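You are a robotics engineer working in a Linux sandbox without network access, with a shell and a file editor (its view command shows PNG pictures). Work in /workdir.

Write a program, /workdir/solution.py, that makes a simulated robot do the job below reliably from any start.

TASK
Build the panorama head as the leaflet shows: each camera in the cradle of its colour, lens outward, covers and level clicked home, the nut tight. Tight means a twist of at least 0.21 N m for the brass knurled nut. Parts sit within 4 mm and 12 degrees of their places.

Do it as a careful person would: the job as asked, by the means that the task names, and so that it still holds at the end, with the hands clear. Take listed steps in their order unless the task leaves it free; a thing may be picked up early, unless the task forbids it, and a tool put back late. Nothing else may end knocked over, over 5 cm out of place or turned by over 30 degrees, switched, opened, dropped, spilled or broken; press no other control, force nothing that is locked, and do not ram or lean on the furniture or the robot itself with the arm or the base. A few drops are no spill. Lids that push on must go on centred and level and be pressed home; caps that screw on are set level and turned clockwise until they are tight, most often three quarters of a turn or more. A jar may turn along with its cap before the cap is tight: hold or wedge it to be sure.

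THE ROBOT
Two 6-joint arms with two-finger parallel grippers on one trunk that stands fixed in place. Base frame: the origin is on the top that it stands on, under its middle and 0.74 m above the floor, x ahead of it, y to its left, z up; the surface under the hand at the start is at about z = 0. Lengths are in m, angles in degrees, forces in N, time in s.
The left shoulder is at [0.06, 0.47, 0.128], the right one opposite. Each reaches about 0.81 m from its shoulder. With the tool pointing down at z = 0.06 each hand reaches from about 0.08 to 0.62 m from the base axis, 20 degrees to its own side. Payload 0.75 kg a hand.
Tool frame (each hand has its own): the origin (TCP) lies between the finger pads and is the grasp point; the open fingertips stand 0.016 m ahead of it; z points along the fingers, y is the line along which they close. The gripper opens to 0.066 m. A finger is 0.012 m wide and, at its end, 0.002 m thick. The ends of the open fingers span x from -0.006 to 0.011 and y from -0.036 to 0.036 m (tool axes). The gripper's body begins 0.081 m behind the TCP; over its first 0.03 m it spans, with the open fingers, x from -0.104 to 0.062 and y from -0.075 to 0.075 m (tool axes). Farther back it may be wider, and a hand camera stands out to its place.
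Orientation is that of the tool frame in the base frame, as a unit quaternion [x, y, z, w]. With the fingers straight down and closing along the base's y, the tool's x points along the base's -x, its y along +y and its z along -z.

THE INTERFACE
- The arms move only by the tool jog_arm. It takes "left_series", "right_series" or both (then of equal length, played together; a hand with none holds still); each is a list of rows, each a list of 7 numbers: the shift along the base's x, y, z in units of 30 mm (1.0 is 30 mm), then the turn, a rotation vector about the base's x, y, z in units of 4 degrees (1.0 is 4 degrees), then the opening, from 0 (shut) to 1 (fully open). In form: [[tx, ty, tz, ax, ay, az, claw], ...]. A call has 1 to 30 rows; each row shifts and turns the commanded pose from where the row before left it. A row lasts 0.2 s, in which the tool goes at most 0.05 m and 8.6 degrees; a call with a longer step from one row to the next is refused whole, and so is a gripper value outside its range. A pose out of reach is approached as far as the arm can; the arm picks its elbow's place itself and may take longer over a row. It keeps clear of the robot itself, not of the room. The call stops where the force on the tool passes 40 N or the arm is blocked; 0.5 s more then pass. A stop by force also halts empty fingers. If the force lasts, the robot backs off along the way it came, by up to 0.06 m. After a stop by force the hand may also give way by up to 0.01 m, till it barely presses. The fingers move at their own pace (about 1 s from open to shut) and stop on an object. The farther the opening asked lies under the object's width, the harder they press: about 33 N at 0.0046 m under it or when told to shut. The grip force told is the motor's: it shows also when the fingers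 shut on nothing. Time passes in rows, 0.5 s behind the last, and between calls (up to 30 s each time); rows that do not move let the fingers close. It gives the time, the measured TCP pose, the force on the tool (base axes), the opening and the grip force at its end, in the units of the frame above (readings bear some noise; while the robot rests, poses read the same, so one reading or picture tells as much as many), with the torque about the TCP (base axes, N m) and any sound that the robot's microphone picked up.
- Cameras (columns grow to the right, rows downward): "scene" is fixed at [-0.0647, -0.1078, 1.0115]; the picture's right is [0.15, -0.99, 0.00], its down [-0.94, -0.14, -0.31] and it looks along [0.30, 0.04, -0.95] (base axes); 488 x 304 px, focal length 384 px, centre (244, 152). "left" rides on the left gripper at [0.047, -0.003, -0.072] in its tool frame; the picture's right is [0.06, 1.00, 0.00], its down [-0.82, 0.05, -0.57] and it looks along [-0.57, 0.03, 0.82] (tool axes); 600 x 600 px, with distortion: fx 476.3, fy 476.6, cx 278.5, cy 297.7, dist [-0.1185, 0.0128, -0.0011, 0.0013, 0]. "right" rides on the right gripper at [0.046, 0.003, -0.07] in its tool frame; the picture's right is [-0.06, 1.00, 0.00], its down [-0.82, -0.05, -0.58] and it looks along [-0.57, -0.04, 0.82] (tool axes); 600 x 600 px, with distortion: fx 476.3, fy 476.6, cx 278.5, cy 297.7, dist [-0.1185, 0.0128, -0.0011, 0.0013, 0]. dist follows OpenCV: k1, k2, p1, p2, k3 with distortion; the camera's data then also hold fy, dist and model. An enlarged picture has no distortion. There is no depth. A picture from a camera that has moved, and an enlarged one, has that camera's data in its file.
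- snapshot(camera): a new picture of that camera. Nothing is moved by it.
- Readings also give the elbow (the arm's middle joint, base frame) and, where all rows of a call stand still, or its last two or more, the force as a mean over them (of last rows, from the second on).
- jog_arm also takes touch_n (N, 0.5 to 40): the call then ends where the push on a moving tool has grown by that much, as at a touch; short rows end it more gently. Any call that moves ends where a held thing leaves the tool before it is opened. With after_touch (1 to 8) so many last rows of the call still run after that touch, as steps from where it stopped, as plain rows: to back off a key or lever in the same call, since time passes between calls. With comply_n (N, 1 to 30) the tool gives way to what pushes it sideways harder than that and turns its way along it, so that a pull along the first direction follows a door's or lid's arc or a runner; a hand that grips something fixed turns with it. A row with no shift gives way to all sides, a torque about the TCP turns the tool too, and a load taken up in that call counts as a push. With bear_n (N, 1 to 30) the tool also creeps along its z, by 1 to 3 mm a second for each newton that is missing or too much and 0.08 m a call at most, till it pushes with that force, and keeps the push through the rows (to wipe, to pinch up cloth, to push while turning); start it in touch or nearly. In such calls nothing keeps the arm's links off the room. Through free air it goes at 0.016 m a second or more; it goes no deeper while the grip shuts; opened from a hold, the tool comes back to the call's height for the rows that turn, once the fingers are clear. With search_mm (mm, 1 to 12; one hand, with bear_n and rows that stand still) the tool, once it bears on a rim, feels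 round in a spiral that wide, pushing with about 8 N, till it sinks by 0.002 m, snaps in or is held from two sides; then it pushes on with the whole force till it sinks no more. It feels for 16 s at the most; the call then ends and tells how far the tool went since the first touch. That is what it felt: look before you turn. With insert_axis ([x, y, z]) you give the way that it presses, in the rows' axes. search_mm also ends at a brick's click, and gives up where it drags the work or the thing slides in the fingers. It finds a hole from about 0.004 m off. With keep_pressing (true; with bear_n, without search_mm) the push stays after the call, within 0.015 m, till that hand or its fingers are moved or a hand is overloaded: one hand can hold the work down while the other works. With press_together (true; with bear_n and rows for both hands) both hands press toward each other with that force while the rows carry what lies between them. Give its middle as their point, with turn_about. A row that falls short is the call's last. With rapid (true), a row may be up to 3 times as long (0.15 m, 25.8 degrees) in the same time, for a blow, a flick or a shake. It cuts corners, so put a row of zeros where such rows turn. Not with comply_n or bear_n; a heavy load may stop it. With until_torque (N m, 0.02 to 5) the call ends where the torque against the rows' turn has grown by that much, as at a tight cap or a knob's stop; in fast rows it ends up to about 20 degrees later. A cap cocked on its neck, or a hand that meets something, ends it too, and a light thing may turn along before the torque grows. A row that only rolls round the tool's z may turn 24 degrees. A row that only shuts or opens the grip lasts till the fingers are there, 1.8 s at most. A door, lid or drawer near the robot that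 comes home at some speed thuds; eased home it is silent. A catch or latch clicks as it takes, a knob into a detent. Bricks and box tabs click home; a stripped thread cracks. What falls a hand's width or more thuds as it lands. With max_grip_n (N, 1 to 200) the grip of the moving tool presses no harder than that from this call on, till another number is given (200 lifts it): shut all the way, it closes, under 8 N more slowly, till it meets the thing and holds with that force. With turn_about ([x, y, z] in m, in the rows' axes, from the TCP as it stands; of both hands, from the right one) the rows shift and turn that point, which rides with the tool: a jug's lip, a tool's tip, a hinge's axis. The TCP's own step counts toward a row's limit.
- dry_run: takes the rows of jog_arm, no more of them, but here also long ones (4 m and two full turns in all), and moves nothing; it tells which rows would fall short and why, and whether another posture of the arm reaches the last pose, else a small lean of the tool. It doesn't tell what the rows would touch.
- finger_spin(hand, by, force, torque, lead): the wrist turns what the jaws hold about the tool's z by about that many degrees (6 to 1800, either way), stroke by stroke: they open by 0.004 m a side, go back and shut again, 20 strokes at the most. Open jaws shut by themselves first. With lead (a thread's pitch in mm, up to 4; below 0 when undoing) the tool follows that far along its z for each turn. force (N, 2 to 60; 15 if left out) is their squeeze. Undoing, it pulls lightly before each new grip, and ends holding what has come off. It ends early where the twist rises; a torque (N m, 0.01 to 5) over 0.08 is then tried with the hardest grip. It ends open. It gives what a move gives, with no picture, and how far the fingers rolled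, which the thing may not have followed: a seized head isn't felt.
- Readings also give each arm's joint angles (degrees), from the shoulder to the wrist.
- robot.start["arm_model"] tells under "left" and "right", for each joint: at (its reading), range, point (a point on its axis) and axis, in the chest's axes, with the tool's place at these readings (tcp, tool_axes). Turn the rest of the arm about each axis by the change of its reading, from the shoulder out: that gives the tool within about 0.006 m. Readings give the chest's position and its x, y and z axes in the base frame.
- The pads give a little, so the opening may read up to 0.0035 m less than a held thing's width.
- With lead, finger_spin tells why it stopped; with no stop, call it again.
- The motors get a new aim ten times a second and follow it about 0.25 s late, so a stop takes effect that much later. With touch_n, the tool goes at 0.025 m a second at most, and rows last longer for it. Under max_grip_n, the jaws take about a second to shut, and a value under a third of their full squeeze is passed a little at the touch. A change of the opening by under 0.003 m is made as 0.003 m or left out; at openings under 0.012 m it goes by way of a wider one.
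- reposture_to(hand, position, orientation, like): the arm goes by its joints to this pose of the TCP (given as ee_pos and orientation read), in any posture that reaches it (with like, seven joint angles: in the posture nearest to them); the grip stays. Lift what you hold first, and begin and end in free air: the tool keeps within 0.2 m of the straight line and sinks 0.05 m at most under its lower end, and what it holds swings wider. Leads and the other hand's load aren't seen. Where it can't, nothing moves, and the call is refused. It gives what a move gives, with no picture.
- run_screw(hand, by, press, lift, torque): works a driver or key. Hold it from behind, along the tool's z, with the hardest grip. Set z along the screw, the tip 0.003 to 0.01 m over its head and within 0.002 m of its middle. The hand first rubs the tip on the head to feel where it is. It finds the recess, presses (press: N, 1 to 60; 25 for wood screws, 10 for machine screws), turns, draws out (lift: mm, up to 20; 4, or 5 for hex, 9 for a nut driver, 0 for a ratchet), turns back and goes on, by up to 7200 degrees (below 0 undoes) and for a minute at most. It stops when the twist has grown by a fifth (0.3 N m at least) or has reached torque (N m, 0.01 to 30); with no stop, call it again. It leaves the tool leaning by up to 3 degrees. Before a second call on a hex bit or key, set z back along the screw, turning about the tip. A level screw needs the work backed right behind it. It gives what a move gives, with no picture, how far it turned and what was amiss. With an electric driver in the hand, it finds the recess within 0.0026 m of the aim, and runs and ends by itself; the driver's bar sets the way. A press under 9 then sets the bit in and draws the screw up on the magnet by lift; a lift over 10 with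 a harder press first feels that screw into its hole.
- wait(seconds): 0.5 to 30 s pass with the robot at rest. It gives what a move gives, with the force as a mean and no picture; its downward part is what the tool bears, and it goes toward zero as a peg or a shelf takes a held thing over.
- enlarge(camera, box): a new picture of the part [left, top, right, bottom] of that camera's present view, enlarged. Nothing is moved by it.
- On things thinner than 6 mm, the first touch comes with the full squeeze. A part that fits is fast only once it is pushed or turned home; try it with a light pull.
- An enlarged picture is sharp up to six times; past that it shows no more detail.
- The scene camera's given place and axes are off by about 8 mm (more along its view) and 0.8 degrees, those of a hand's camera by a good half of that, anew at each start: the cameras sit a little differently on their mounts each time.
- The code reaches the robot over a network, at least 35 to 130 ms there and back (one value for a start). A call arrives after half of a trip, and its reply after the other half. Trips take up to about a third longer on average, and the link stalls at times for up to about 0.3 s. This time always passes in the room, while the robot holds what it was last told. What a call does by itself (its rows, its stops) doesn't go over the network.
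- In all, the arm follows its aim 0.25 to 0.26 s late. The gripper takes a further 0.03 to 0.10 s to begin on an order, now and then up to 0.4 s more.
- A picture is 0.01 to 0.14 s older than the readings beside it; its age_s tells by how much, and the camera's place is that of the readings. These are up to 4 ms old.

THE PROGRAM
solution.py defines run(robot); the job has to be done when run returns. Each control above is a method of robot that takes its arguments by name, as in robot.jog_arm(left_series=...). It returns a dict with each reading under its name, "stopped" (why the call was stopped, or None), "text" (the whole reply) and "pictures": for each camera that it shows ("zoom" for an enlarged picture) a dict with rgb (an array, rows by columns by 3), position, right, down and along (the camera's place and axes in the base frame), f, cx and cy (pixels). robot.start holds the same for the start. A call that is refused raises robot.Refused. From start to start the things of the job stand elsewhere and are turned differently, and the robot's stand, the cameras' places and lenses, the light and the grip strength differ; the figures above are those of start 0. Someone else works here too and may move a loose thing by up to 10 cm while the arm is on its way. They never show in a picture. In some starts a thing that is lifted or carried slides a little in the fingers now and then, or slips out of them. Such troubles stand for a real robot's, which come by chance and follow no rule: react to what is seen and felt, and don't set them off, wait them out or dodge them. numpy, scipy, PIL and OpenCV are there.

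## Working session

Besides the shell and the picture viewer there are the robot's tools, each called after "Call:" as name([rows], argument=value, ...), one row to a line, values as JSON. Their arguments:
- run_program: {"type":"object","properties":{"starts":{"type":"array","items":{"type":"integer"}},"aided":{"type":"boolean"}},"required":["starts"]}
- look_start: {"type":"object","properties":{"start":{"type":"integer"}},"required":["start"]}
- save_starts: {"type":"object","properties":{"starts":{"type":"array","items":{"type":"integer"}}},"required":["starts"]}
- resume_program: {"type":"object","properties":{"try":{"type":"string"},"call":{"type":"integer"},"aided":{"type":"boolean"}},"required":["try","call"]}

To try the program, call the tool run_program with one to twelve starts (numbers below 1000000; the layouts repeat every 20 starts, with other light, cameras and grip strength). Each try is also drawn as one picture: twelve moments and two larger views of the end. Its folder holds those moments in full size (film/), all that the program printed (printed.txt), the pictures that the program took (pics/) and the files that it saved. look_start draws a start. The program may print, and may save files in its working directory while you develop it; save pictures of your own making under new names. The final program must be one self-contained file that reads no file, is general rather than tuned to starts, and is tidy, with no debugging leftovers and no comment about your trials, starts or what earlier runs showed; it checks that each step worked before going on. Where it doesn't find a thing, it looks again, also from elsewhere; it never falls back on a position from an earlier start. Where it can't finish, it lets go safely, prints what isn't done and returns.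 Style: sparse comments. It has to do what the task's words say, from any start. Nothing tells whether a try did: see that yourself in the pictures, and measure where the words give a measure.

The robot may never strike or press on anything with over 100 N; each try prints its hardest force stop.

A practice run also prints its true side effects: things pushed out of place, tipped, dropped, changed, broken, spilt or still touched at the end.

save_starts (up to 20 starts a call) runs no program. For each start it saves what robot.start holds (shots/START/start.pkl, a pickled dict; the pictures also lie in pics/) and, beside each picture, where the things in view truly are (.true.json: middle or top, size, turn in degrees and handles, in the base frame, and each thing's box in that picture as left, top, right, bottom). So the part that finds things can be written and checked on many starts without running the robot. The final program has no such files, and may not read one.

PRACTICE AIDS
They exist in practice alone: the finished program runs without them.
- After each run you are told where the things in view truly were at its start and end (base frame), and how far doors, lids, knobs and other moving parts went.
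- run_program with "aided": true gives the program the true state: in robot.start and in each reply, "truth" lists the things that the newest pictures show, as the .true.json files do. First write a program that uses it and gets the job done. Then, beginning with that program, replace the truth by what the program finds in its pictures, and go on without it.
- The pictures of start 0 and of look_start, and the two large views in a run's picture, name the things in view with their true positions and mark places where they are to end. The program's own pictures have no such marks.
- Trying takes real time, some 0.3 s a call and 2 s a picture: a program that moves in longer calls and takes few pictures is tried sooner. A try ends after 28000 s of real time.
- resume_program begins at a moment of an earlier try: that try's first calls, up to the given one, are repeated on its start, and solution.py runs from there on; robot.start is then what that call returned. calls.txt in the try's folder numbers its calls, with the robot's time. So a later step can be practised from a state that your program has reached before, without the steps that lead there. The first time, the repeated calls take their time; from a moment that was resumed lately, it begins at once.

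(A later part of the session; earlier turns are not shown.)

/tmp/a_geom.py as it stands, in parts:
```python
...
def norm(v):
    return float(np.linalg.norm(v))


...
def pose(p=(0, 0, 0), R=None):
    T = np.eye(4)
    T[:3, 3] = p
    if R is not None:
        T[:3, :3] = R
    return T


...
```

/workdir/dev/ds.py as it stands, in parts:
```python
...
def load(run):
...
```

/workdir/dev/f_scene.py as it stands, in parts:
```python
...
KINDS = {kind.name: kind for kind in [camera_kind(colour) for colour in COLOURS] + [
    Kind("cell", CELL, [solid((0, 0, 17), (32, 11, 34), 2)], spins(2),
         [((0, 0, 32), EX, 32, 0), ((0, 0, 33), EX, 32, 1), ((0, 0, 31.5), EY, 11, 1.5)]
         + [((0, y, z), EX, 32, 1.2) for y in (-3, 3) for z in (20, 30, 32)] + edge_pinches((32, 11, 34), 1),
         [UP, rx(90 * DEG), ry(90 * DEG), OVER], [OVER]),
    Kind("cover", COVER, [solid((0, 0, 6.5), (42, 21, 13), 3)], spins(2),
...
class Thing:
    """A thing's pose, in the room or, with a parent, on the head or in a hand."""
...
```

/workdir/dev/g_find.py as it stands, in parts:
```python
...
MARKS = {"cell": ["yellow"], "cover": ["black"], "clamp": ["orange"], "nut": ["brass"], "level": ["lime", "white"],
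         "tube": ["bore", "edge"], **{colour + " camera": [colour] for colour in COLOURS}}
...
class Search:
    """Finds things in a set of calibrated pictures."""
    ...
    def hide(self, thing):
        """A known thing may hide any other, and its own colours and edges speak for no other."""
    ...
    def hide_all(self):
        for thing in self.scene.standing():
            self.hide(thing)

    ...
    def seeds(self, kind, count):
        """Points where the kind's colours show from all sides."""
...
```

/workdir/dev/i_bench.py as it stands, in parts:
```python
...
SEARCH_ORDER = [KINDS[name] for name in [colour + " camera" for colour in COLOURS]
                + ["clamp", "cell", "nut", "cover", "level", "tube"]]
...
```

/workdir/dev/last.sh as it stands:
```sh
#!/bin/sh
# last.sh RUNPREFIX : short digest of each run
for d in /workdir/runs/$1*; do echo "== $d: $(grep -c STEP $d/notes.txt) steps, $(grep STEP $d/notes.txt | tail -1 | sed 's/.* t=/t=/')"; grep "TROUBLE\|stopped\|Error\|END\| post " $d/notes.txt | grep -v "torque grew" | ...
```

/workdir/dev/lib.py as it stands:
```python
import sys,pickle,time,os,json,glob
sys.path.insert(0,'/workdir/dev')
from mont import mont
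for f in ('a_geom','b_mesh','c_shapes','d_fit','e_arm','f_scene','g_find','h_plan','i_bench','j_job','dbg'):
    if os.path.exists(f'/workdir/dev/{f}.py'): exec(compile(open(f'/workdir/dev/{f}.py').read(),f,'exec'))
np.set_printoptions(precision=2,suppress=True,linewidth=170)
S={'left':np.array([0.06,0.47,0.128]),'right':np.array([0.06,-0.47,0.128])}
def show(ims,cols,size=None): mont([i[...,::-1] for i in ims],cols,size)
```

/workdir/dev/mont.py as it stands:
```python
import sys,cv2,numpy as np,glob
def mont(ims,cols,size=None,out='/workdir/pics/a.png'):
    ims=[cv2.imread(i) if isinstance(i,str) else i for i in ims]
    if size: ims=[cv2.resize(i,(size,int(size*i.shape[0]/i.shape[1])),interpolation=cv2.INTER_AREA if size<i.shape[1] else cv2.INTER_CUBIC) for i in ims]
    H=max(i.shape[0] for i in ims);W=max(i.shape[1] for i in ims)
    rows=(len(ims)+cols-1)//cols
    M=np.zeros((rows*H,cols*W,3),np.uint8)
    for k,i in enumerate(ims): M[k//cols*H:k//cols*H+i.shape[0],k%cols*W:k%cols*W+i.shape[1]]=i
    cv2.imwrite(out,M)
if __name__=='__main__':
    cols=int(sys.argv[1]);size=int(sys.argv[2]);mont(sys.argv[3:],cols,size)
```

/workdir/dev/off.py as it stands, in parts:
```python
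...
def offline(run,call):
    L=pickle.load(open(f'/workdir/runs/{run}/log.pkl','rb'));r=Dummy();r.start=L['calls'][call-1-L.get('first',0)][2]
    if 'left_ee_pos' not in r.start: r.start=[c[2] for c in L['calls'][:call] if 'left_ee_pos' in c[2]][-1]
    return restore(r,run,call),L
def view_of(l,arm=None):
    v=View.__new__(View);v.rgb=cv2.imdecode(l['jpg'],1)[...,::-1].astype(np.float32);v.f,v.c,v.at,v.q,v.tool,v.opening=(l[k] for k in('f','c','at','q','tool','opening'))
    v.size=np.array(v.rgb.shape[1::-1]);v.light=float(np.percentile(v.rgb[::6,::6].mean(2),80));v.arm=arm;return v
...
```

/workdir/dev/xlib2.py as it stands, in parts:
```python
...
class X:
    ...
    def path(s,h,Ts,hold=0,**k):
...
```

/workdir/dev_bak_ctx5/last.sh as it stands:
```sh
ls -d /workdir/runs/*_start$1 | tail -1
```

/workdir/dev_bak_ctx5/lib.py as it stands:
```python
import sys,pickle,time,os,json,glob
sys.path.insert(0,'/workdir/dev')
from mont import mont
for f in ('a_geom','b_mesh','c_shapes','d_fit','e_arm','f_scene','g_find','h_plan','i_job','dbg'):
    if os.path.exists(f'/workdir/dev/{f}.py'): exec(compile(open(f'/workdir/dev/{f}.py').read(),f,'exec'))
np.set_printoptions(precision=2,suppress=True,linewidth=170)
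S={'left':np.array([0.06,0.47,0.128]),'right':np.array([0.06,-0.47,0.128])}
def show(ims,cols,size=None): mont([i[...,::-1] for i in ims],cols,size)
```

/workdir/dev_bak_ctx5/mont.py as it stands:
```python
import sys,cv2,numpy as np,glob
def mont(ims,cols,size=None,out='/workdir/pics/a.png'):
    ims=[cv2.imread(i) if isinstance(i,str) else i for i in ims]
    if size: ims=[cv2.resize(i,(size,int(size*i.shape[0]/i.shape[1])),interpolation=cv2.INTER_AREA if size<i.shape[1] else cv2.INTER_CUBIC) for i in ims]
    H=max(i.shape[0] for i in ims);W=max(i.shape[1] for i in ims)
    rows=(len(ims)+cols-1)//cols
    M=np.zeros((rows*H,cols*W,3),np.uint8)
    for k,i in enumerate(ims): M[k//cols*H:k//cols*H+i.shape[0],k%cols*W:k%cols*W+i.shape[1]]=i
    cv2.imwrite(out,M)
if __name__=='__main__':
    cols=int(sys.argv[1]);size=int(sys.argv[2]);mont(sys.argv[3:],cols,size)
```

Call:
run_program(starts=[100,101,102,103,107,111,112,114], aided=true)

```text
start 100: the program ran to its end; ended at 1128 s after 597 calls; force stops 0; side effects: none; picture: runs/034_start100/film.png
truly, at the start (base frame, m): round steel head middle [0.318, -0.05, 0.052], turned -90.0 degrees; red mini camera middle [0.23, 0.255, 0.026], turned -147.0 degrees; yellow power cell middle [0.363, 0.132, 0.021], turned 60.0 degrees; green mini camera middle [0.252, 0.177, 0.026], turned 15.0 degrees; yellow power cell middle [0.422, 0.051, 0.006], turned 16.0 degrees; blue mini camera middle [0.409, 0.252, 0.026], turned -6.0 degrees; yellow power cell middle [0.437, 0.122, 0.021], turned -90.0 degrees; silver spacer tube middle [0.365, -0.192, 0.033], turned -92.0 degrees; orange three-armed clamp middle [0.375, -0.278, 0.013], turned -88.0 degrees; black cell cover middle [0.203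, -0.207, 0.011], turned 4.0 degrees; black cell cover middle [0.133, -0.241, 0.007], turned -102.0 degrees; black cell cover middle [0.19, -0.273, 0.011], turned 100.0 degrees; brass knurled nut middle [0.326, -0.407, 0.008], turned -33.0 degrees; white bubble level middle [0.257, -0.274, 0.015], turned -142.0 degrees; green clamp parts tray middle [0.309, -0.279, 0.005], turned -88.0 degrees; green camera tray middle [0.318, 0.185, 0.007], turned -90.0 degrees
truly, at the end (base frame, m): round steel head middle [0.318, -0.05, 0.052], turned -90.0 degrees; red mini camera middle [0.264, -0.049, 0.036], turned -90.0 degrees; yellow power cell middle [0.344, -0.006, 0.05], turned -31.0 degrees; green mini camera middle [0.346, -0.098, 0.036], turned 30.0 degrees; yellow power cell middle [0.267, -0.049, 0.05], turned 90.0 degrees; blue mini camera middle [0.345, -0.003, 0.036], turned 150.0 degrees; yellow power cell middle [0.344, -0.096, 0.05], turned -150.0 degrees; silver spacer tube middle [0.319, -0.049, 0.043], turned -93.0 degrees; orange three-armed clamp middle [0.306, -0.05, 0.081], turned -91.0 degrees; black cell cover middle [0.344, -0.095, 0.065], turned 31.0 degrees; black cell cover middle [0.344, -0.006, 0.065], turned -30.0 degrees; black cell cover middle [0.267, -0.049, 0.065], turned -90.0 degrees; brass knurled nut middle [0.318, -0.05, 0.098], turned 110.0 degrees; white bubble level middle [0.285, -0.107, 0.025], turned -153.0 degrees; towel middle [0.301, 0.465, 0.029], its own corners [[0.396, 0.422, 0.005], [0.363, 0.515, 0.001], [0.217, 0.473, 0.001], [0.258, 0.409, 0.001]], 29% lying open; green clamp parts tray middle [0.309, -0.279, 0.005], turned -88.0 degrees
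The panorama head is built.

start 101: the program ran to its end; ended at 1031 s after 555 calls; force stops 0; side effects: none; picture: runs/034_start101/film.png
truly, at the start (base frame, m): round steel head middle [0.318, 0.0, 0.052], turned -90.0 degrees; red mini camera middle [0.204, 0.218, 0.026], turned -69.0 degrees; yellow power cell middle [0.31, 0.248, 0.021], turned 118.0 degrees; green mini camera middle [0.463, 0.282, 0.022], turned -81.0 degrees; yellow power cell middle [0.226, 0.144, 0.015], turned -57.0 degrees; blue mini camera middle [0.36, 0.28, 0.026], turned 69.0 degrees; yellow power cell middle [0.275, 0.233, 0.021], turned 99.0 degrees; silver spacer tube middle [0.298, -0.164, 0.033], turned -63.0 degrees; orange three-armed clamp middle [0.384, -0.235, 0.013], turned -90.0 degrees; black cell cover middle [0.273, -0.225, 0.011], turned -156.0 degrees; black cell cover middle [0.011, -0.24, 0.007], turned 71.0 degrees; black cell cover middle [0.111, -0.236, 0.007], turned -125.0 degrees; brass knurled nut middle [0.301, -0.306, 0.012], turned -69.0 degrees; white bubble level middle [0.238, -0.118, 0.011], turned -133.0 degrees; green camera tray middle [0.317, 0.235, 0.007], turned -78.0 degrees; green clamp parts tray middle [0.318, -0.235, 0.005], turned -90.0 degrees
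truly, at the end (base frame, m): round steel head middle [0.318, -0.001, 0.052], turned -91.0 degrees; red mini camera middle [0.264, -0.001, 0.036], turned -91.0 degrees; yellow power cell middle [0.344, -0.046, 0.05], turned -152.0 degrees; green mini camera middle [0.345, -0.048, 0.036], turned 29.0 degrees; blue mini camera middle [0.346, 0.046, 0.036], turned 149.0 degrees; yellow power cell middle [0.344, 0.044, 0.05], turned -31.0 degrees; silver spacer tube middle [0.318, -0.002, 0.043], turned -55.0 degrees; orange three-armed clamp middle [0.307, -0.001, 0.081], turned -91.0 degrees; black cell cover middle [0.344, -0.046, 0.065], turned -151.0 degrees; black cell cover middle [0.344, 0.043, 0.065], turned -31.0 degrees; black cell cover middle [0.267, -0.001, 0.065], turned 90.0 degrees; brass knurled nut middle [0.318, -0.001, 0.098], turned 155.0 degrees; white bubble level middle [0.285, -0.058, 0.025], turned -162.0 degrees; towel middle [0.301, 0.515, 0.029], its own corners [[0.396, 0.472, 0.005], [0.363, 0.565, 0.001], [0.217, 0.523, 0.001], [0.258, 0.459, 0.001]], 29% lying open; teal t-shirt middle [0.308, -0.556, 0.032], its own corners (two of the hem, then the upper outer ends) [[0.293, -0.47, 0.002], [0.311, -0.548, 0.001], [0.209, -0.604, 0.001], [0.381, -0.499, 0.001]], the middle of its top edge [0.28, -0.646, 0.002], 21% lying open; green clamp parts tray middle [0.318, -0.235, 0.005], turned -90.0 degrees
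The panorama head is built.

start 102: the program ran to its end; ended at 1080 s after 586 calls; force stops 0; side effects: none; picture: runs/034_start102/film.png
truly, at the start (base frame, m): round steel head middle [0.368, 0.0, 0.052], turned -90.0 degrees; red mini camera middle [0.282, 0.198, 0.026], turned 77.0 degrees; yellow power cell middle [0.345, 0.163, 0.021], turned 42.0 degrees; green mini camera middle [0.401, 0.244, 0.026], turned -23.0 degrees; yellow power cell middle [0.278, 0.323, 0.021], turned 4.0 degrees; blue mini camera middle [0.467, 0.263, 0.026], turned -93.0 degrees; yellow power cell middle [0.414, 0.304, 0.021], turned -80.0 degrees; silver spacer tube middle [0.338, -0.169, 0.033], turned -90.0 degrees; orange three-armed clamp middle [0.445, -0.193, 0.013], turned 7.0 degrees; black cell cover middle [0.291, -0.164, 0.011], turned 51.0 degrees; black cell cover middle [0.148, -0.245, 0.007], turned -146.0 degrees; black cell cover middle [0.074, -0.316, 0.007], turned -56.0 degrees; brass knurled nut middle [0.391, -0.324, 0.012], turned -169.0 degrees; white bubble level middle [0.369, -0.279, 0.015], turned -67.0 degrees; green camera tray middle [0.385, 0.224, 0.007], turned -93.0 degrees; green clamp parts tray middle [0.368, -0.235, 0.005], turned -90.0 degrees
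truly, at the end (base frame, m): round steel head middle [0.345, 0.008, 0.052], turned -97.0 degrees; red mini camera middle [0.29, 0.014, 0.036], turned -97.0 degrees; yellow power cell middle [0.292, 0.013, 0.05], turned 83.0 degrees; green mini camera middle [0.365, -0.043, 0.036], turned 23.0 degrees; yellow power cell middle [0.364, -0.041, 0.05], turned 23.0 degrees; blue mini camera middle [0.377, 0.052, 0.036], turned 143.0 degrees; yellow power cell middle [0.375, 0.05, 0.05], turned 145.0 degrees; silver spacer tube middle [0.344, 0.007, 0.043], turned -56.0 degrees; orange three-armed clamp middle [0.352, 0.017, 0.081], turned 144.0 degrees; black cell cover middle [0.364, -0.04, 0.065], turned 24.0 degrees; black cell cover middle [0.375, 0.05, 0.065], turned 144.0 degrees; black cell cover middle [0.292, 0.014, 0.065], turned -96.0 degrees; brass knurled nut middle [0.345, 0.008, 0.098], turned 119.0 degrees; white bubble level middle [0.305, -0.045, 0.025], turned -43.0 degrees; towel middle [0.351, 0.515, 0.029], its own corners [[0.446, 0.472, 0.005], [0.413, 0.564, 0.001], [0.267, 0.523, 0.001], [0.308, 0.459, 0.001]], 29% lying open; teal t-shirt middle [0.357, -0.556, 0.032], its own corners (two of the hem, then the upper outer ends) [[0.343, -0.471, 0.002], [0.361, -0.548, 0.001], [0.259, -0.604, 0.001], [0.431, -0.499, 0.001]], the middle of its top edge [0.329, -0.646, 0.002], 21% lying open
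The panorama head is built.

start 103: the program ran to its end; ended at 1105 s after 609 calls; force stops 0; side effects: none; picture: runs/034_start103/film.png
truly, at the start (base frame, m): round steel head middle [0.318, 0.05, 0.052], turned -90.0 degrees; red mini camera middle [0.241, 0.314, 0.026], turned -86.0 degrees; yellow power cell middle [0.373, 0.202, 0.021], turned 150.0 degrees; green mini camera middle [0.312, 0.313, 0.026], turned -118.0 degrees; yellow power cell middle [0.205, 0.249, 0.021], turned 95.0 degrees; blue mini camera middle [0.279, 0.246, 0.026], turned 96.0 degrees; yellow power cell middle [0.37, 0.255, 0.021], turned 177.0 degrees; silver spacer tube middle [0.288, -0.119, 0.033], turned -90.0 degrees; orange three-armed clamp middle [0.384, -0.185, 0.013], turned -90.0 degrees; black cell cover middle [0.28, -0.212, 0.011], turned -54.0 degrees; black cell cover middle [0.036, -0.23, 0.007], turned 134.0 degrees; brass knurled nut middle [0.357, -0.301, 0.01], turned -158.0 degrees; white bubble level middle [0.435, -0.067, 0.011], turned 143.0 degrees; green clamp parts tray middle [0.318, -0.185, 0.005], turned -90.0 degrees; green camera tray middle [0.323, 0.278, 0.007], turned -86.0 degrees; panorama head leaflet middle [0.587, -0.011, 0.133], turned -92.0 degrees
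truly, at the end (base frame, m): round steel head middle [0.318, 0.05, 0.052], turned -90.0 degrees; red mini camera middle [0.264, 0.051, 0.036], turned -90.0 degrees; yellow power cell middle [0.267, 0.051, 0.05], turned -90.0 degrees; green mini camera middle [0.345, 0.002, 0.036], turned 30.0 degrees; blue mini camera middle [0.345, 0.099, 0.036], turned 150.0 degrees; yellow power cell middle [0.343, 0.005, 0.05], turned -150.0 degrees; silver spacer tube middle [0.318, 0.05, 0.043], turned -120.0 degrees; orange three-armed clamp middle [0.306, 0.051, 0.081], turned -90.0 degrees; black cell cover middle [0.267, 0.051, 0.065], turned 90.0 degrees; black cell cover middle [0.344, 0.096, 0.065], turned -30.0 degrees; black cell cover middle [0.343, 0.005, 0.065], turned 30.0 degrees; brass knurled nut middle [0.318, 0.05, 0.098], turned -59.0 degrees; white bubble level middle [0.285, -0.007, 0.025], turned 108.0 degrees; teal t-shirt middle [0.308, -0.506, 0.032], its own corners (two of the hem, then the upper outer ends) [[0.293, -0.42, 0.002], [0.311, -0.498, 0.001], [0.209, -0.554, 0.001], [0.381, -0.449, 0.001]], the middle of its top edge [0.28, -0.596, 0.002], 21% lying open; towel middle [0.301, 0.565, 0.029], its own corners [[0.396, 0.522, 0.005], [0.362, 0.615, 0.001], [0.217, 0.573, 0.001], [0.258, 0.509, 0.001]], 29% lying open; green camera tray middle [0.323, 0.278, 0.007], turned -86.0 degrees
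The panorama head is built.

start 107: the program ran to its end; ended at 1251 s after 659 calls; force stops 0; side effects: none; picture: runs/034_start107/film.png
truly, at the start (base frame, m): round steel head middle [0.367, 0.026, 0.052], turned 92.0 degrees; red mini camera middle [0.263, 0.265, 0.026], turned -91.0 degrees; yellow power cell middle [0.475, 0.149, 0.021], turned 67.0 degrees; green mini camera middle [0.355, 0.261, 0.026], turned 35.0 degrees; yellow power cell middle [0.22, 0.316, 0.017], turned -70.0 degrees; blue mini camera middle [0.433, 0.29, 0.026], turned -131.0 degrees; yellow power cell middle [0.278, 0.351, 0.017], turned -165.0 degrees; silver spacer tube middle [0.336, -0.148, 0.033], turned 10.0 degrees; orange three-armed clamp middle [0.451, -0.231, 0.013], turned 31.0 degrees; black cell cover middle [0.276, -0.169, 0.011], turned -90.0 degrees; black cell cover middle [0.156, -0.27, 0.007], turned 103.0 degrees; black cell cover middle [0.177, -0.338, 0.007], turned 57.0 degrees; brass knurled nut middle [0.428, -0.362, 0.008], turned 60.0 degrees; white bubble level middle [0.318, -0.238, 0.015], turned -15.0 degrees; green camera tray middle [0.368, 0.235, 0.007], turned -90.0 degrees; green clamp parts tray middle [0.368, -0.234, 0.005], turned -90.0 degrees
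truly, at the end (base frame, m): round steel head middle [0.367, 0.026, 0.052], turned 92.0 degrees; red mini camera middle [0.422, 0.027, 0.036], turned 92.0 degrees; yellow power cell middle [0.338, 0.07, 0.05], turned 31.0 degrees; green mini camera middle [0.337, 0.073, 0.036], turned -148.0 degrees; blue mini camera middle [0.34, -0.023, 0.036], turned -28.0 degrees; silver spacer tube middle [0.367, 0.025, 0.043], turned 24.0 degrees; orange three-armed clamp middle [0.361, 0.016, 0.081], turned -28.0 degrees; black cell cover middle [0.342, -0.02, 0.065], turned -28.0 degrees; black cell cover middle [0.419, 0.027, 0.065], turned -88.0 degrees; black cell cover middle [0.339, 0.071, 0.065], turned -148.0 degrees; brass knurled nut middle [0.367, 0.026, 0.098], turned -160.0 degrees; white bubble level middle [0.398, 0.084, 0.025], turned 47.0 degrees; towel middle [0.351, 0.515, 0.029], its own corners [[0.446, 0.472, 0.005], [0.413, 0.565, 0.001], [0.267, 0.523, 0.001], [0.308, 0.459, 0.001]], 29% lying open; teal t-shirt middle [0.358, -0.556, 0.032], its own corners (two of the hem, then the upper outer ends) [[0.343, -0.47, 0.002], [0.361, -0.548, 0.001], [0.259, -0.604, 0.001], [0.431, -0.499, 0.001]], the middle of its top edge [0.33, -0.646, 0.002], 21% lying open; green clamp parts tray middle [0.368, -0.234, 0.005], turned -90.0 degrees; green camera tray middle [0.368, 0.235, 0.007], turned -90.0 degrees
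The panorama head is built.

start 111: the program ran to its end; ended at 1152 s after 598 calls; force stops 0; side effects: none; picture: runs/034_start111/film.png
truly, at the start (base frame, m): round steel head middle [0.409, 0.033, 0.052], turned -89.0 degrees; red mini camera middle [0.344, 0.234, 0.026], turned 102.0 degrees; yellow power cell middle [0.266, 0.311, 0.021], turned 107.0 degrees; green mini camera middle [0.381, 0.316, 0.026], turned -162.0 degrees; yellow power cell middle [0.483, 0.28, 0.021], turned -17.0 degrees; blue mini camera middle [0.486, 0.356, 0.026], turned 44.0 degrees; yellow power cell middle [0.273, 0.24, 0.021], turned -134.0 degrees; silver spacer tube middle [0.442, -0.272, 0.033], turned 103.0 degrees; orange three-armed clamp middle [0.434, -0.185, 0.013], turned -90.0 degrees; black cell cover middle [0.308, -0.311, 0.007], turned -178.0 degrees; black cell cover middle [0.165, -0.233, 0.007], turned -90.0 degrees; black cell cover middle [0.116, -0.164, 0.007], turned -97.0 degrees; brass knurled nut middle [0.327, -0.179, 0.012], turned -156.0 degrees; white bubble level middle [0.329, -0.112, 0.015], turned 119.0 degrees; green clamp parts tray middle [0.368, -0.185, 0.005], turned -90.0 degrees; green camera tray middle [0.384, 0.29, 0.007], turned -92.0 degrees
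truly, at the end (base frame, m): round steel head middle [0.369, 0.013, 0.052], turned -79.0 degrees; red mini camera middle [0.315, 0.002, 0.036], turned -79.0 degrees; yellow power cell middle [0.404, -0.027, 0.05], turned 41.0 degrees; green mini camera middle [0.406, -0.029, 0.036], turned 41.0 degrees; yellow power cell middle [0.318, 0.002, 0.05], turned 101.0 degrees; blue mini camera middle [0.387, 0.064, 0.036], turned 161.0 degrees; yellow power cell middle [0.387, 0.062, 0.05], turned 160.0 degrees; silver spacer tube middle [0.37, 0.013, 0.043], turned 127.0 degrees; orange three-armed clamp middle [0.357, 0.011, 0.081], turned -79.0 degrees; black cell cover middle [0.318, 0.003, 0.065], turned 101.0 degrees; black cell cover middle [0.386, 0.062, 0.065], turned -18.0 degrees; black cell cover middle [0.404, -0.026, 0.065], turned -139.0 degrees; brass knurled nut middle [0.369, 0.013, 0.098], turned -17.0 degrees; white bubble level middle [0.348, -0.049, 0.025], turned 134.0 degrees; teal t-shirt middle [0.358, -0.506, 0.032], its own corners (two of the hem, then the upper outer ends) [[0.343, -0.42, 0.002], [0.361, -0.498, 0.001], [0.259, -0.554, 0.001], [0.431, -0.449, 0.001]], the middle of its top edge [0.33, -0.596, 0.002], 21% lying open; towel middle [0.351, 0.565, 0.029], its own corners [[0.446, 0.522, 0.005], [0.412, 0.615, 0.001], [0.267, 0.573, 0.001], [0.308, 0.509, 0.001]], 29% lying open
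The panorama head is built.

start 112: the program ran to its end; ended at 1240 s after 635 calls; force stops 0; side effects: none; picture: runs/034_start112/film.png
truly, at the start (base frame, m): round steel head middle [0.327, -0.046, 0.052], turned -159.0 degrees; red mini camera middle [0.311, 0.236, 0.026], turned 93.0 degrees; yellow power cell middle [0.333, 0.172, 0.021], turned -165.0 degrees; green mini camera middle [0.393, 0.221, 0.026], turned 134.0 degrees; yellow power cell middle [0.335, 0.141, 0.021], turned -172.0 degrees; blue mini camera middle [0.449, 0.258, 0.026], turned -83.0 degrees; yellow power cell middle [0.269, 0.151, 0.021], turned -170.0 degrees; silver spacer tube middle [0.368, -0.231, 0.033], turned 70.0 degrees; orange three-armed clamp middle [0.455, -0.287, 0.013], turned -91.0 degrees; black cell cover middle [0.297, -0.22, 0.011], turned -91.0 degrees; black cell cover middle [0.21, -0.296, 0.007], turned -140.0 degrees; black cell cover middle [0.29, -0.284, 0.011], turned 108.0 degrees; brass knurled nut middle [0.407, -0.377, 0.012], turned -65.0 degrees; white bubble level middle [0.359, -0.286, 0.015], turned -91.0 degrees; green clamp parts tray middle [0.389, -0.286, 0.005], turned -91.0 degrees; green camera tray middle [0.373, 0.207, 0.007], turned -83.0 degrees
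truly, at the end (base frame, m): round steel head middle [0.328, -0.048, 0.052], turned -161.0 degrees; red mini camera middle [0.31, 0.003, 0.036], turned -161.0 degrees; yellow power cell middle [0.31, 0.0, 0.05], turned 21.0 degrees; green mini camera middle [0.292, -0.089, 0.036], turned -41.0 degrees; yellow power cell middle [0.293, -0.087, 0.05], turned -41.0 degrees; blue mini camera middle [0.382, -0.058, 0.036], turned 79.0 degrees; yellow power cell middle [0.379, -0.058, 0.05], turned 79.0 degrees; silver spacer tube middle [0.327, -0.048, 0.043], turned 94.0 degrees; orange three-armed clamp middle [0.32, -0.057, 0.081], turned -42.0 degrees; black cell cover middle [0.311, 0.0, 0.065], turned 19.0 degrees; black cell cover middle [0.379, -0.057, 0.065], turned 79.0 degrees; black cell cover middle [0.294, -0.087, 0.065], turned 139.0 degrees; brass knurled nut middle [0.328, -0.048, 0.098], turned -136.0 degrees; white bubble level middle [0.263, -0.036, 0.025], turned -38.0 degrees; towel middle [0.351, 0.465, 0.029], its own corners [[0.446, 0.422, 0.005], [0.413, 0.514, 0.001], [0.267, 0.473, 0.001], [0.308, 0.409, 0.001]], 29% lying open; teal t-shirt middle [0.357, -0.606, 0.032], its own corners (two of the hem, then the upper outer ends) [[0.343, -0.521, 0.002], [0.361, -0.598, 0.001], [0.259, -0.654, 0.001], [0.431, -0.549, 0.001]], the middle of its top edge [0.329, -0.696, 0.002], 21% lying open
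The panorama head is built.

start 114: the program ran to its end; ended at 1214 s after 635 calls; force stops 0; side effects: none; picture: runs/034_start114/film.png
truly, at the start (base frame, m): round steel head middle [0.368, -0.05, 0.052], turned -90.0 degrees; red mini camera middle [0.251, 0.258, 0.026], turned -124.0 degrees; yellow power cell middle [0.273, 0.175, 0.021], turned -154.0 degrees; green mini camera middle [0.371, 0.212, 0.026], turned 74.0 degrees; yellow power cell middle [0.387, 0.292, 0.021], turned 10.0 degrees; blue mini camera middle [0.462, 0.205, 0.026], turned 80.0 degrees; yellow power cell middle [0.329, 0.155, 0.021], turned 14.0 degrees; silver spacer tube middle [0.276, -0.225, 0.033], turned -62.0 degrees; orange three-armed clamp middle [0.434, -0.285, 0.013], turned -90.0 degrees; black cell cover middle [0.347, -0.278, 0.011], turned -64.0 degrees; black cell cover middle [0.259, -0.29, 0.011], turned 58.0 degrees; brass knurled nut middle [0.338, -0.351, 0.012], turned -90.0 degrees; green clamp parts tray middle [0.368, -0.285, 0.005], turned -90.0 degrees; green camera tray middle [0.358, 0.2, 0.007], turned -89.0 degrees; panorama head leaflet middle [0.626, -0.119, 0.133], turned -89.0 degrees
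truly, at the end (base frame, m): round steel head middle [0.368, -0.051, 0.052], turned -91.0 degrees; red mini camera middle [0.313, -0.051, 0.036], turned -91.0 degrees; yellow power cell middle [0.315, -0.052, 0.05], turned 89.0 degrees; green mini camera middle [0.394, -0.099, 0.036], turned 29.0 degrees; yellow power cell middle [0.395, -0.008, 0.05], turned 149.0 degrees; blue mini camera middle [0.397, -0.004, 0.036], turned 149.0 degrees; yellow power cell middle [0.392, -0.097, 0.05], turned -151.0 degrees; silver spacer tube middle [0.367, -0.052, 0.043], turned -44.0 degrees; orange three-armed clamp middle [0.356, -0.051, 0.081], turned -91.0 degrees; black cell cover middle [0.395, -0.007, 0.065], turned -31.0 degrees; black cell cover middle [0.316, -0.051, 0.065], turned 89.0 degrees; black cell cover middle [0.393, -0.097, 0.065], turned -151.0 degrees; brass knurled nut middle [0.368, -0.051, 0.098], turned 143.0 degrees; white bubble level middle [0.334, -0.108, 0.025], turned 19.0 degrees; towel middle [0.351, 0.465, 0.029], its own corners [[0.446, 0.422, 0.005], [0.413, 0.515, 0.001], [0.267, 0.473, 0.001], [0.308, 0.409, 0.001]], 29% lying open; green clamp parts tray middle [0.368, -0.285, 0.005], turned -90.0 degrees
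The panorama head is built.
```

```bash
cd /workdir/dev && sh last.sh 034 8; for d in ../runs/034*; do grep " firm " $d/notes.txt | tail -1; done
```

```text
== /workdir/runs/034_start100: 19 steps, t=958 cpu=79
 418 TROUBLE Setback('the head is not where it was')
 475 TROUBLE Setback('it does not take the thread')
 597 END 
== /workdir/runs/034_start101: 15 steps, t=870 cpu=71
 555 END 
== /workdir/runs/034_start102: 16 steps, t=921 cpu=60
  91 post 13.0mm [-44.3   7.8   0. ] [-0.8 -1.1 -2.8 -0.2  0.5  0.4]
 497   ~ stopped in row 2 (right hand): the held thing left the tool; the commanded pose is now the measured one
 497 TROUBLE Setback('the right arm was stopped: stopped in row 2 (right hand): the held thing left the tool; the commanded pose is now the measured o
 586 END 
== /workdir/runs/034_start103: 17 steps, t=948 cpu=53
 173 TROUBLE Setback('it is no longer where it was')
 609 END 
== /workdir/runs/034_start107: 19 steps, t=1047 cpu=78
 141 TROUBLE Setback('it is no longer where it was')
 447   ~ stopped in row 6 (right hand): the held thing left the tool; the commanded pose is now the measured one
 447 TROUBLE Setback('the right arm was stopped: stopped in row 6 (right hand): the held thing left the tool; the commanded pose is now the measured o
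 659 END 
== /workdir/runs/034_start111: 18 steps, t=1073 cpu=57
  80 post 13.6mm [-42.3 -15.4   0. ] [-1.2  0.5 -2.2  0.4  0.2  0.1]
 509   ~ stopped in row 8 (right hand): the held thing left the tool; the commanded pose is now the measured one
 509 TROUBLE Setback('the right arm was stopped: stopped in row 8 (right hand): the held thing left the tool; the commanded pose is now the measured o
 520   ~ stopped in row 16 (right hand): the held thing left the tool; the commanded pose is now the measured one
 520 TROUBLE Setback('the right arm was stopped: stopped in row 16 (right hand): the held thing left the tool; the commanded pose is now the measured 
 558   ~ stopped in row 29 (right hand): the held thing left the tool; the commanded pose is now the measured one
 558 TROUBLE Setback('the right arm was stopped: stopped in row 29 (right hand): the held thing left the tool; the commanded pose is now the measured 
 598 END 
== /workdir/runs/034_start112: 16 steps, t=1085 cpu=93
 460 TROUBLE Setback('it was not found')
 635 END 
== /workdir/runs/034_start114: 20 steps, t=1045 cpu=70
 102 TROUBLE Setback('it is no longer where it was')
 635 END 
 591 firm -132.20 3.79 28.3mm
 549 firm -137.07 3.87 28.3mm
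 580 firm -129.92 3.48 28.2mm
 604 firm -132.07 3.97 28.3mm
 654 firm -147.01 3.73 28.4mm
 592 firm -143.53 3.58 28.3mm
 629 firm -146.10 3.75 28.3mm
 629 firm -130.04 3.67 28.4mm
```

View /workdir/runs/034_start107/film.png

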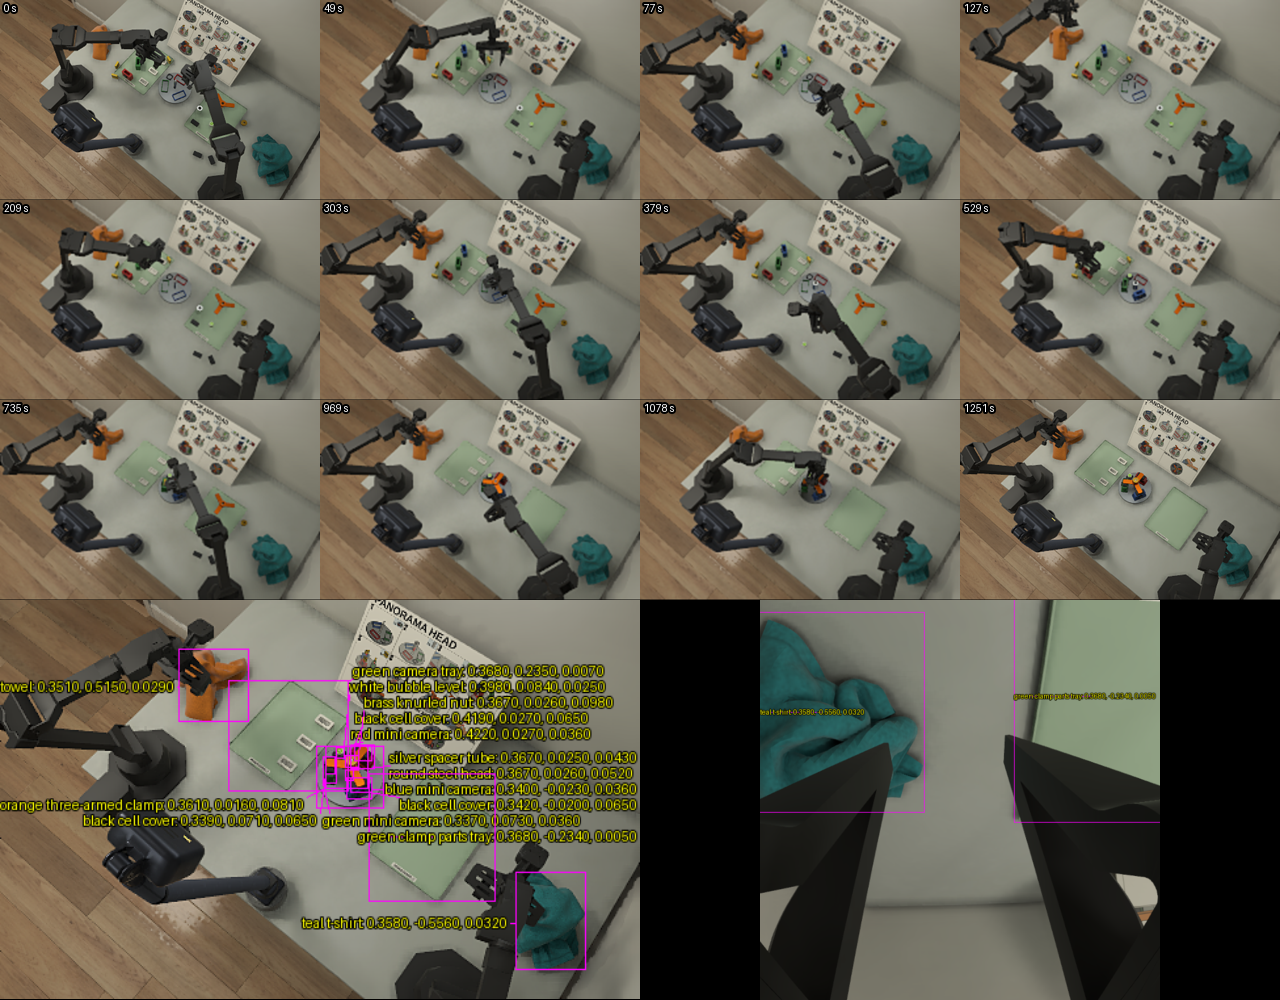

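```bash
cd /workdir/dev && awk '$1>=412 && $1<=420' ../runs/034_start100/notes.txt | cut -c1-150 | head -14; echo ...; awk '$1>=455 && $1<=505' ../runs/034_start100/notes.txt | cut -c1-150 | head -40
```

```text
 413 approach [ 1.6 -0.3  2.   0.  -0.1 -0.3] [1.5 0.5 1.8]
 414 settled 0.61 [ 0.6 -0.1  0.3 -0.1  0.  -0. ] [ 0.6 -0.5  1.6]
 415 grip 28.5mm 30.0mm
 418 in hand #124 clamp found 0.63/143 [ 0.7  0.3  0.2 -0.1 -0.2 -0.1]
 418 head #125 head found 0.46/52 [ 0.4 -0.3 -0.2  0.  -0.  -0.2]
 418 TROUBLE Setback('the head is not where it was')
 418 STEP the clamp 2 t=814 cpu=73
...
 455 twins clamp lead 0.25 3.96/0.68
 455 after #136 clamp found 0.68/0 [ 0.8  0.7 -0.4 -0.3  0.2 -0. ]
 455 STEP the nut 1 t=879 cpu=77
 455 PLAN the nut right 75.7mm True False 2.49 30.0mm
 458 twins nut lead 1.05 4.97/0.87 3.41/0.49
 458 inspect #137 nut found 0.87/0 [-0.2 -0.3  0.5 -0.7  1.4  0. ]
 459 approach [ 2.4 -0.7  2.2 -0.1 -0.4  0.1] [ 1.8 -0.3  3.1]
 461 approach [ 1.6  0.3  2.2  0.3 -0.1 -0.1] [1.2 0.5 1.4]
 462 settled 0.89 [-0.8 -0.2 -0.4  0.1  0.4  0.3] [0.2 0.4 1.8]
 463 grip 29.1mm 30.0mm
 467 in hand #138 nut found 0.89/144 [-0.3  0.2 -0.  -0.3 -0.5 -0. ]
 467 head #139 head found 0.69/85 [ 0.3  0.6 -0.3 -0.   0.   0.1]
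 467 base #140 clamp found 0.64/90 [ 0.1  0.8  0.  -0.1  0.1 -0.3]
 469 in hand #141 nut found 0.90/140 [ 0.1  0.   0.1  0.  -0.1 -0. ]
 469 head #142 head found 0.75/80 [-0.1 -0.1 -0.  -0.   0.   0. ]
 469 base #143 clamp found 0.69/81 [-0.1 -0.1 -0.  -0.1 -0.   0.1]
 471 aimed 0.72 17.8mm [  0.2   0.7  17.8   0.9   0.4 -78.4]
 472 entered 8.3mm [  2.    2.5   8.3   0.6   0.2 -78.5] [-2.6 -5.   3.7]
 473 entered 7.8mm [  2.3   2.8   7.8   0.5   0.  -78.5] [-3.2 -5.   6.9]
 475 engaging 7.7mm [6.2 0.6 7.7] [ 1.4 -2.2  8.9] 0.18
 475 TROUBLE Setback('it does not take the thread')
 475 STEP the nut 2 t=917 cpu=78
 479 in hand #144 nut found 0.90/151 [-0.4  0.1  0.6  1.   3.   0. ]
 481 in hand #145 nut found 0.87/155 [ 0.  -0.   0.  -0.2 -0.   0. ]
 481 head #146 head found 0.70/91 [-0.  -0.1  0.2 -0.   0.  -0. ]
 481 base #147 clamp found 0.59/93 [ 0.1  0.1 -0.  -0.   0.  -0. ]
 483 in hand #148 nut found 0.88/155 [-0.1 -0.  -0.1 -0.   0.1 -0. ]
 483 head #149 head found 0.67/75 [ 0.1  0.2 -0.1 -0.  -0.   0.1]
 483 base #150 clamp found 0.68/77 [-0.  -0.1  0.  -0.  -0.1  0.1]
 487 aimed 0.80 13.6mm [ -0.3   0.2  13.6  -2.6   0.8 -78.5]
 488 entered 6.9mm [  0.    0.6   6.9  -3.2   0.6 -78.5] [-1.2 -0.3  4.8]
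 489 entered 1.4mm [ -0.5  -0.5   1.4  -4.1   0.5 -78.5] [-1.5 -1.8  5.5]
 491 engaging 0.9mm [ 0.1 -0.7  0.9] [-4.  -6.8  6.1] 0.73
 493 engaging 0.3mm [-1.  -1.1  0.3] [-3.7 -4.   8. ] 0.14
 495 engaging -0.2mm [-1.4 -0.7 -0.2] [0.  2.5 6. ] 0.64
 497 engaging -0.6mm [-1.5 -0.  -0.6] [1.5 2.8 4.9] 0.54
 499 engaging -0.8mm [-0.9  0.3 -0.8] [ 0.8 -0.2  4.7] 0.52
 503 twins nut lead 1.69 6.00/0.95 3.66/0.51
 503 after #151 nut found 0.95/0 [-0.1 -0.3  0.  -0.7  0.3  0. ]
 503 STEP the nut 3 t=958 cpu=79
```

```bash
cd /workdir/dev && awk '$1>=500 && $1<=598' ../runs/034_start111/notes.txt | grep -v " firm " | cut -c1-140 | head -70
```

```text
 500 regrip 0.25 [-0.7 -0.2  0.4  0.3 -0.2 -0.1] 29.1mm 6.8mm
 502 stroke 154.97 0.41 [-1.2 -1.3  1.9] 28.6mm
 505 head #140 head found 0.78/106 [-0.1 -0.3  0.  -0.1  0.  -0. ]
 505 base #141 clamp found 0.80/81 [-0.1 -0.  -0.1  0.1  0.1 -0. ]
 505 nut #142 nut found 0.86/148 [ 0.3  0.2 -0.2 -0.5  0.8  0. ]
 508 regrip 0.41 [-0.6 -0.1  1.   0.1 -0.4  0.5] 28.9mm 5.7mm
 509   ~ stopped in row 8 (right hand): the held thing left the tool; the commanded pose is now the measured one
 509 TROUBLE Setback('the right arm was stopped: stopped in row 8 (right hand): the held thing left the tool; the commanded pose is now the 
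 509 STEP the nut 3 t=964 cpu=56
 517 head #143 head found 0.84/124 [ 0.3  0.4  0.4 -0.1  0.   0.1]
 517 base #144 clamp found 0.76/87 [-0.1 -0.1 -0.1  0.  -0.  -0.1]
 517 nut #145 nut found 0.94/157 [ 0.3  0.2 -0.1 -0.6  1.   0. ]
 519 regrip 0.92 [-0.7 -0.1 -0.2 -0.2 -0.2  0.1] 29.0mm 5.6mm
 520   ~ stopped in row 16 (right hand): the held thing left the tool; the commanded pose is now the measured one
 520 TROUBLE Setback('the right arm was stopped: stopped in row 16 (right hand): the held thing left the tool; the commanded pose is now the
 520 STEP the nut 4 t=989 cpu=56
 529 head #146 head found 0.82/121 [ 0.2  0.   0.  -0.1  0.   0. ]
 529 base #147 clamp found 0.74/82 [-0.1 -0.1 -0.1  0.1 -0.   0. ]
 529 nut #148 nut found 0.91/153 [ 0.3  0.2 -1.3 -0.5  0.9 -0. ]
 533 regrip 0.84 [-1.1 -0.   0.8 -0.5 -0.7 -0. ] 28.4mm 4.5mm
 534 stroke 154.79 0.20 [0.  0.3 2.3] 28.5mm
 537 head #149 head found 0.84/117 [-0.6 -0.4 -0.3 -0.1  0.  -0. ]
 537 base #150 clamp found 0.76/84 [-0.1 -0.  -0.1  0.  -0.  -0. ]
 537 nut #151 nut found 0.88/163 [ 0.3  0.2 -0.  -0.6  0.9 -0. ]
 539 regrip 0.64 [-1.4 -0.2 -0.1 -0.4 -0.5  0.3] 29.1mm 3.4mm
 540 stroke 154.62 0.65 [1.1 2.1 3.3] 28.6mm
 543 head #152 head found 0.80/113 [-0.  -0.2 -0.1 -0.   0.  -0. ]
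 543 base #153 clamp found 0.77/81 [-0.  -0.1 -0.1  0.  -0.   0. ]
 543 nut #154 nut found 0.88/163 [ 0.3  0.2  0.  -0.6  1.  -0. ]
 547 regrip 0.76 [-1.5 -0.2 -1.1 -0.6 -0.4  0.1] 29.1mm 2.4mm
 548 stroke 154.57 0.33 [-2.3 -3.4 -1.4] 28.5mm
 551 head #155 head found 0.78/117 [ 0.2  0.1  0.  -0.   0.   0. ]
 551 base #156 clamp found 0.76/79 [-0. -0. -0. -0. -0. -0.]
 551 nut #157 nut found 0.86/155 [ 0.3  0.2  0.1 -0.5  0.9 -0. ]
 557 regrip 0.95 [ 0.3  0.7  1.9  0.4 -0.3  0. ] 29.1mm 1.3mm
 558   ~ stopped in row 29 (right hand): the held thing left the tool; the commanded pose is now the measured one
 558 TROUBLE Setback('the right arm was stopped: stopped in row 29 (right hand): the held thing left the tool; the commanded pose is now the
 558 STEP the nut 5 t=1073 cpu=57
 566 head #158 head found 0.78/135 [ 0.1  0.2  0.3 -0.   0.   0.1]
 566 base #159 clamp found 0.76/88 [ 0. -0. -0. -0. -0. -0.]
 566 nut #160 nut found 0.88/159 [ 0.3  0.2 -0.1 -0.6  1.  -0. ]
 568 regrip 0.45 [-0.7  0.2 -0.3 -0.1  0.2 -0. ] 29.1mm 1.2mm
 570   ~ stopped in row 6 (right hand): the torque grew by the amount asked; the commanded pose is now the measured one
 570 stroke 16.48 -0.74 [-1.5 -3.   0.1] 28.8mm
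 576 head #161 head found 0.78/136 [-0.2  0.2  0.1 -0.   0.   0. ]
 576 base #162 clamp found 0.76/89 [-0.  -0.  -0.1  0.  -0.  -0.1]
 576 nut #163 nut found 0.86/159 [ 0.3  0.2  0.1 -0.5  1.1 -0. ]
 584 regrip 0.59 [ 0.2  0.8 -1.9 -0.4 -0.1 -0. ] 28.8mm 0.7mm
 596 head #164 head found 0.77/138 [ 0.1 -0.3  0.3  0.   0.  -0. ]
 596 base #165 clamp found 0.82/101 [-0.  -0.  -0.  -0.1  0.  -0.1]
 596 nut #166 nut found 0.96/158 [ 0.3  0.1  0.1 -0.1  1.  -0. ]
 598 END 
```

```bash
cd /workdir/dev && grep -n "STEP\|stock\|TROUBLE" ../runs/034_start112/notes.txt | cut -c1-120 | head -50; awk '$1>=455 && $1<=462' ../runs/034_start112/notes.txt | cut -c1-140 | head -30
```

```text
1:   0 STEP the head 1 t=0 cpu=0
18:  73 stock 26 0.60 #0..25
87: 102 stock taken True clamp
88: 102 STEP the spacer tube 1 t=291 cpu=65
107: 131 STEP the level 1 t=338 cpu=66
129: 160 STEP the blue camera 1 t=382 cpu=67
152: 193 STEP the green camera 1 t=443 cpu=68
172: 222 STEP the red camera 1 t=492 cpu=68
192: 256 STEP the blue camera's cell 1 t=549 cpu=69
214: 284 STEP the green camera's cell 1 t=594 cpu=72
235: 313 STEP the red camera's cell 1 t=641 cpu=74
256: 341 STEP the blue camera's cover 1 t=688 cpu=76
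279: 369 STEP the green camera's cover 1 t=738 cpu=77
301: 400 STEP the red camera's cover 1 t=784 cpu=78
323: 431 STEP the clamp 1 t=830 cpu=79
324: 460 stock 12 0.47 #128..139
334: 460 stock taken True clamp
335: 460 TROUBLE Setback('it was not found')
336: 460 STEP the clamp 2 t=891 cpu=85
337: 489 stock 12 0.47 #140..151
345: 489 stock taken True
364: 518 STEP the nut 1 t=1017 cpu=92
387: 556 STEP the nut 2 t=1085 cpu=93
 460 stock 12 0.47 #128..139
 460 shows head 0.84 [ 0.   0.3 -0.5  0.  -0.   0.1]
 460 shows nut 0.78 [-0.2  0.2 -0.6  0.3  0.6 -0. ]
 460 shows clamp 0.0mm [0. 0. 0. 0. 0. 0.]
 460 candidate clamp -0.14 [384.5 452.5   9. ] 0.0mm
 460 candidate clamp -0.17 [383.4 455.4   9. ] 180.00
 460 candidate clamp -0.17 [387.5 454.    9. ] 180.00
 460 candidate clamp -0.15 [367.4 458.9   9. ] 180.00
 460 candidate clamp -106.7mm [367.2 463.9   9. ] 180.00
 460 candidate clamp -0.13 [392.9 466.    9. ] 0.0mm
 460 stock taken True clamp
 460 TROUBLE Setback('it was not found')
 460 STEP the clamp 2 t=891 cpu=85
```

```bash
cd /workdir/dev && sed -n '18,87p' ../runs/034_start112/notes.txt | grep "clamp\|stock" | cut -c1-120; sed -n '337,347p' ../runs/034_start112/notes.txt | cut -c1-140; cat crop.py; python crop.py 034_start112 455 -287 13 80 $(seq 14 25) $(seq 134 139) 2>&1 | tail -3
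```

```text
  73 stock 26 0.60 #0..25
  73 candidate clamp -0.21 [395.6 459.5   9. ] 0.0mm
  73 candidate clamp -0.21 [389.8 464.    9. ] 0.0mm
  73 candidate clamp -0.18 [391.8 469.3   9. ] 0.0mm
  73 candidate clamp -64.5mm [367.4 478.3  32.3] 136.46
  73 candidate clamp -105.8mm [372.2 480.4  32.8] 138.11
  73 candidate clamp -0.16 [389.  462.3   9. ] 0.0mm
 102 stock taken True clamp
 489 stock 12 0.47 #140..151
 489 shows head 0.82 [ 0.1  0.2 -0.4 -0.   0.  -0.1]
 489 shows nut 0.82 [ 0.2 -0.6  0.  -0.3  0.3 -0. ]
 489 shows clamp 0.0mm [0. 0. 0. 0. 0. 0.]
 489 candidate clamp -0.17 [391.4 460.1   9. ] 180.00
 489 candidate clamp -0.15 [380.9 449.1   9. ] 180.00
 489 twins clamp lead 0.00 3.99/0.98
 489 candidate clamp 0.95 [ 465.3 -289.4   11.8] 0.46
 489 stock taken True
 489 PLAN the clamp right 0.80 True False 0.46 30.0mm
 493 twins clamp lead 0.12 4.85/0.77
from off import *
# crop.py RUN x y z radius idx... : crops of logged views round a point (mm)
r=sys.argv[1];p=np.array(list(map(float,sys.argv[2:5])))*MM;rad=float(sys.argv[5])*MM
L=pickle.load(open(rundir(r)+'/log.pkl','rb'))['log'];ims=[]
for i in sys.argv[6:]:
    v=view_of(L[int(i)]);X=apply(inv(v.at),p);u=v.project(X);s=rad*v.f/X[2]
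    M=np.array([[200/s,0,200-u[0]*200/s],[0,200/s,200-u[1]*200/s]])
    ims.append(cv2.warpAffine(np.clip(v.rgb,0,255).astype(np.uint8),M,(400,400),flags=cv2.INTER_CUBIC))
cv2.imwrite('/workdir/pics/a.png',np.hstack(ims)[...,::-1])
```

```bash
cd /workdir/dev && cat > q14.py <<'EOF'
from off import *
# q14.py RUNPREFIX... : rank of the first seed near each true part, in the first stock's pictures
import lib
for d in sorted(sum([glob.glob('/workdir/runs/%s*'%p) for p in sys.argv[1:]],[])):
    run=os.path.basename(d);P=pickle.load(open(d+'/points.pkl','rb'));call=min(k for k in P if k!='start')
    job,L=offline(run,call);sc=job.scene
    line=[l for l in open(d+'/notes.txt') if ' stock ' in l][0];a,b=map(int,line.split('#')[1].split('..'))
    views=[view_of(l,job.arms[l['arm']=='right']) for l in L['log'][a:b+1]]
    known=sc.things;sc.things=[]
    if '112' in run: known.append(Thing(KINDS['clamp'],pose([.465,-.289,.003])))
    s=Search(sc,views);s.hide_all();out=[]
    for kind in SEARCH_ORDER:
        mine=[t for t in known if t.kind is kind];seeds=list(s.seeds(kind,30))
        per=len(seeds)//len(MARKS[kind.name]) or 1
        out.append(kind.name[:5]+':'+','.join(str(min([k%30 for k,p in enumerate(seeds) if norm((p-t.middle)[:2])<max(.015,.8*kind.mesh.radius)],default='-')) for t in mine))
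        for t in mine: sc.things.append(t);s.hide(t)
    print(run[4:],*out,flush=True)
EOF
python q14.py 034 030
```

```text
start24 blue :0 green:0 red c:0 clamp:0 cell:1,2,3 nut:0 cover:0,1,3 level:0 tube:0
start25 blue :0 green:0 red c:0 clamp:0 cell:1,2,3 nut:0 cover:0,1,3 level:0 tube:0
start26 blue :0 green:0 red c:0 clamp:0 cell:1,2,5 nut:0 cover:0,2,4 level:0 tube:0
start30 blue :0 green:0 red c:0 clamp:0 cell:0,2,4 nut:0 cover:0,2,3 level:0 tube:0
start31 blue :0 green:0 red c:0 clamp:1 cell:0,3,2 nut:0 cover:0,2,3 level:0 tube:0
start47 blue :0 green:0 red c:0 clamp:0 cell:0,3,4 nut:0 cover:0,1,2 level:0 tube:0
start100 blue :0 green:0 red c:0 clamp:0 cell:0,2,3 nut:0 cover:0,2,3 level:0 tube:1
start101 blue :0 green:0 red c:0 clamp:0 cell:0,1,2 nut:0 cover:0,1,2 level:0 tube:0
start102 blue :0 green:0 red c:0 clamp:0 cell:3,1,4 nut:0 cover:0,2,4 level:0 tube:0
start103 blue :0 green:0 red c:0 clamp:0 cell:1,2,4 nut:0 cover:0,1,3 level:0 tube:0
start107 blue :0 green:0 red c:0 clamp:0 cell:0,5,3 nut:0 cover:0,2,3 level:0 tube:0
start111 blue :0 green:0 red c:0 clamp:0 cell:1,2,3 nut:0 cover:0,2,3 level:0 tube:0
start112 blue :0 green:0 red c:0 clamp:7 cell:0,1,2 nut:0 cover:0,1,2 level:0 tube:0
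start114 blue :0 green:0 red c:0 clamp:0 cell:2,5,1 nut:0 cover:0,2,4 level:12 tube:0
```

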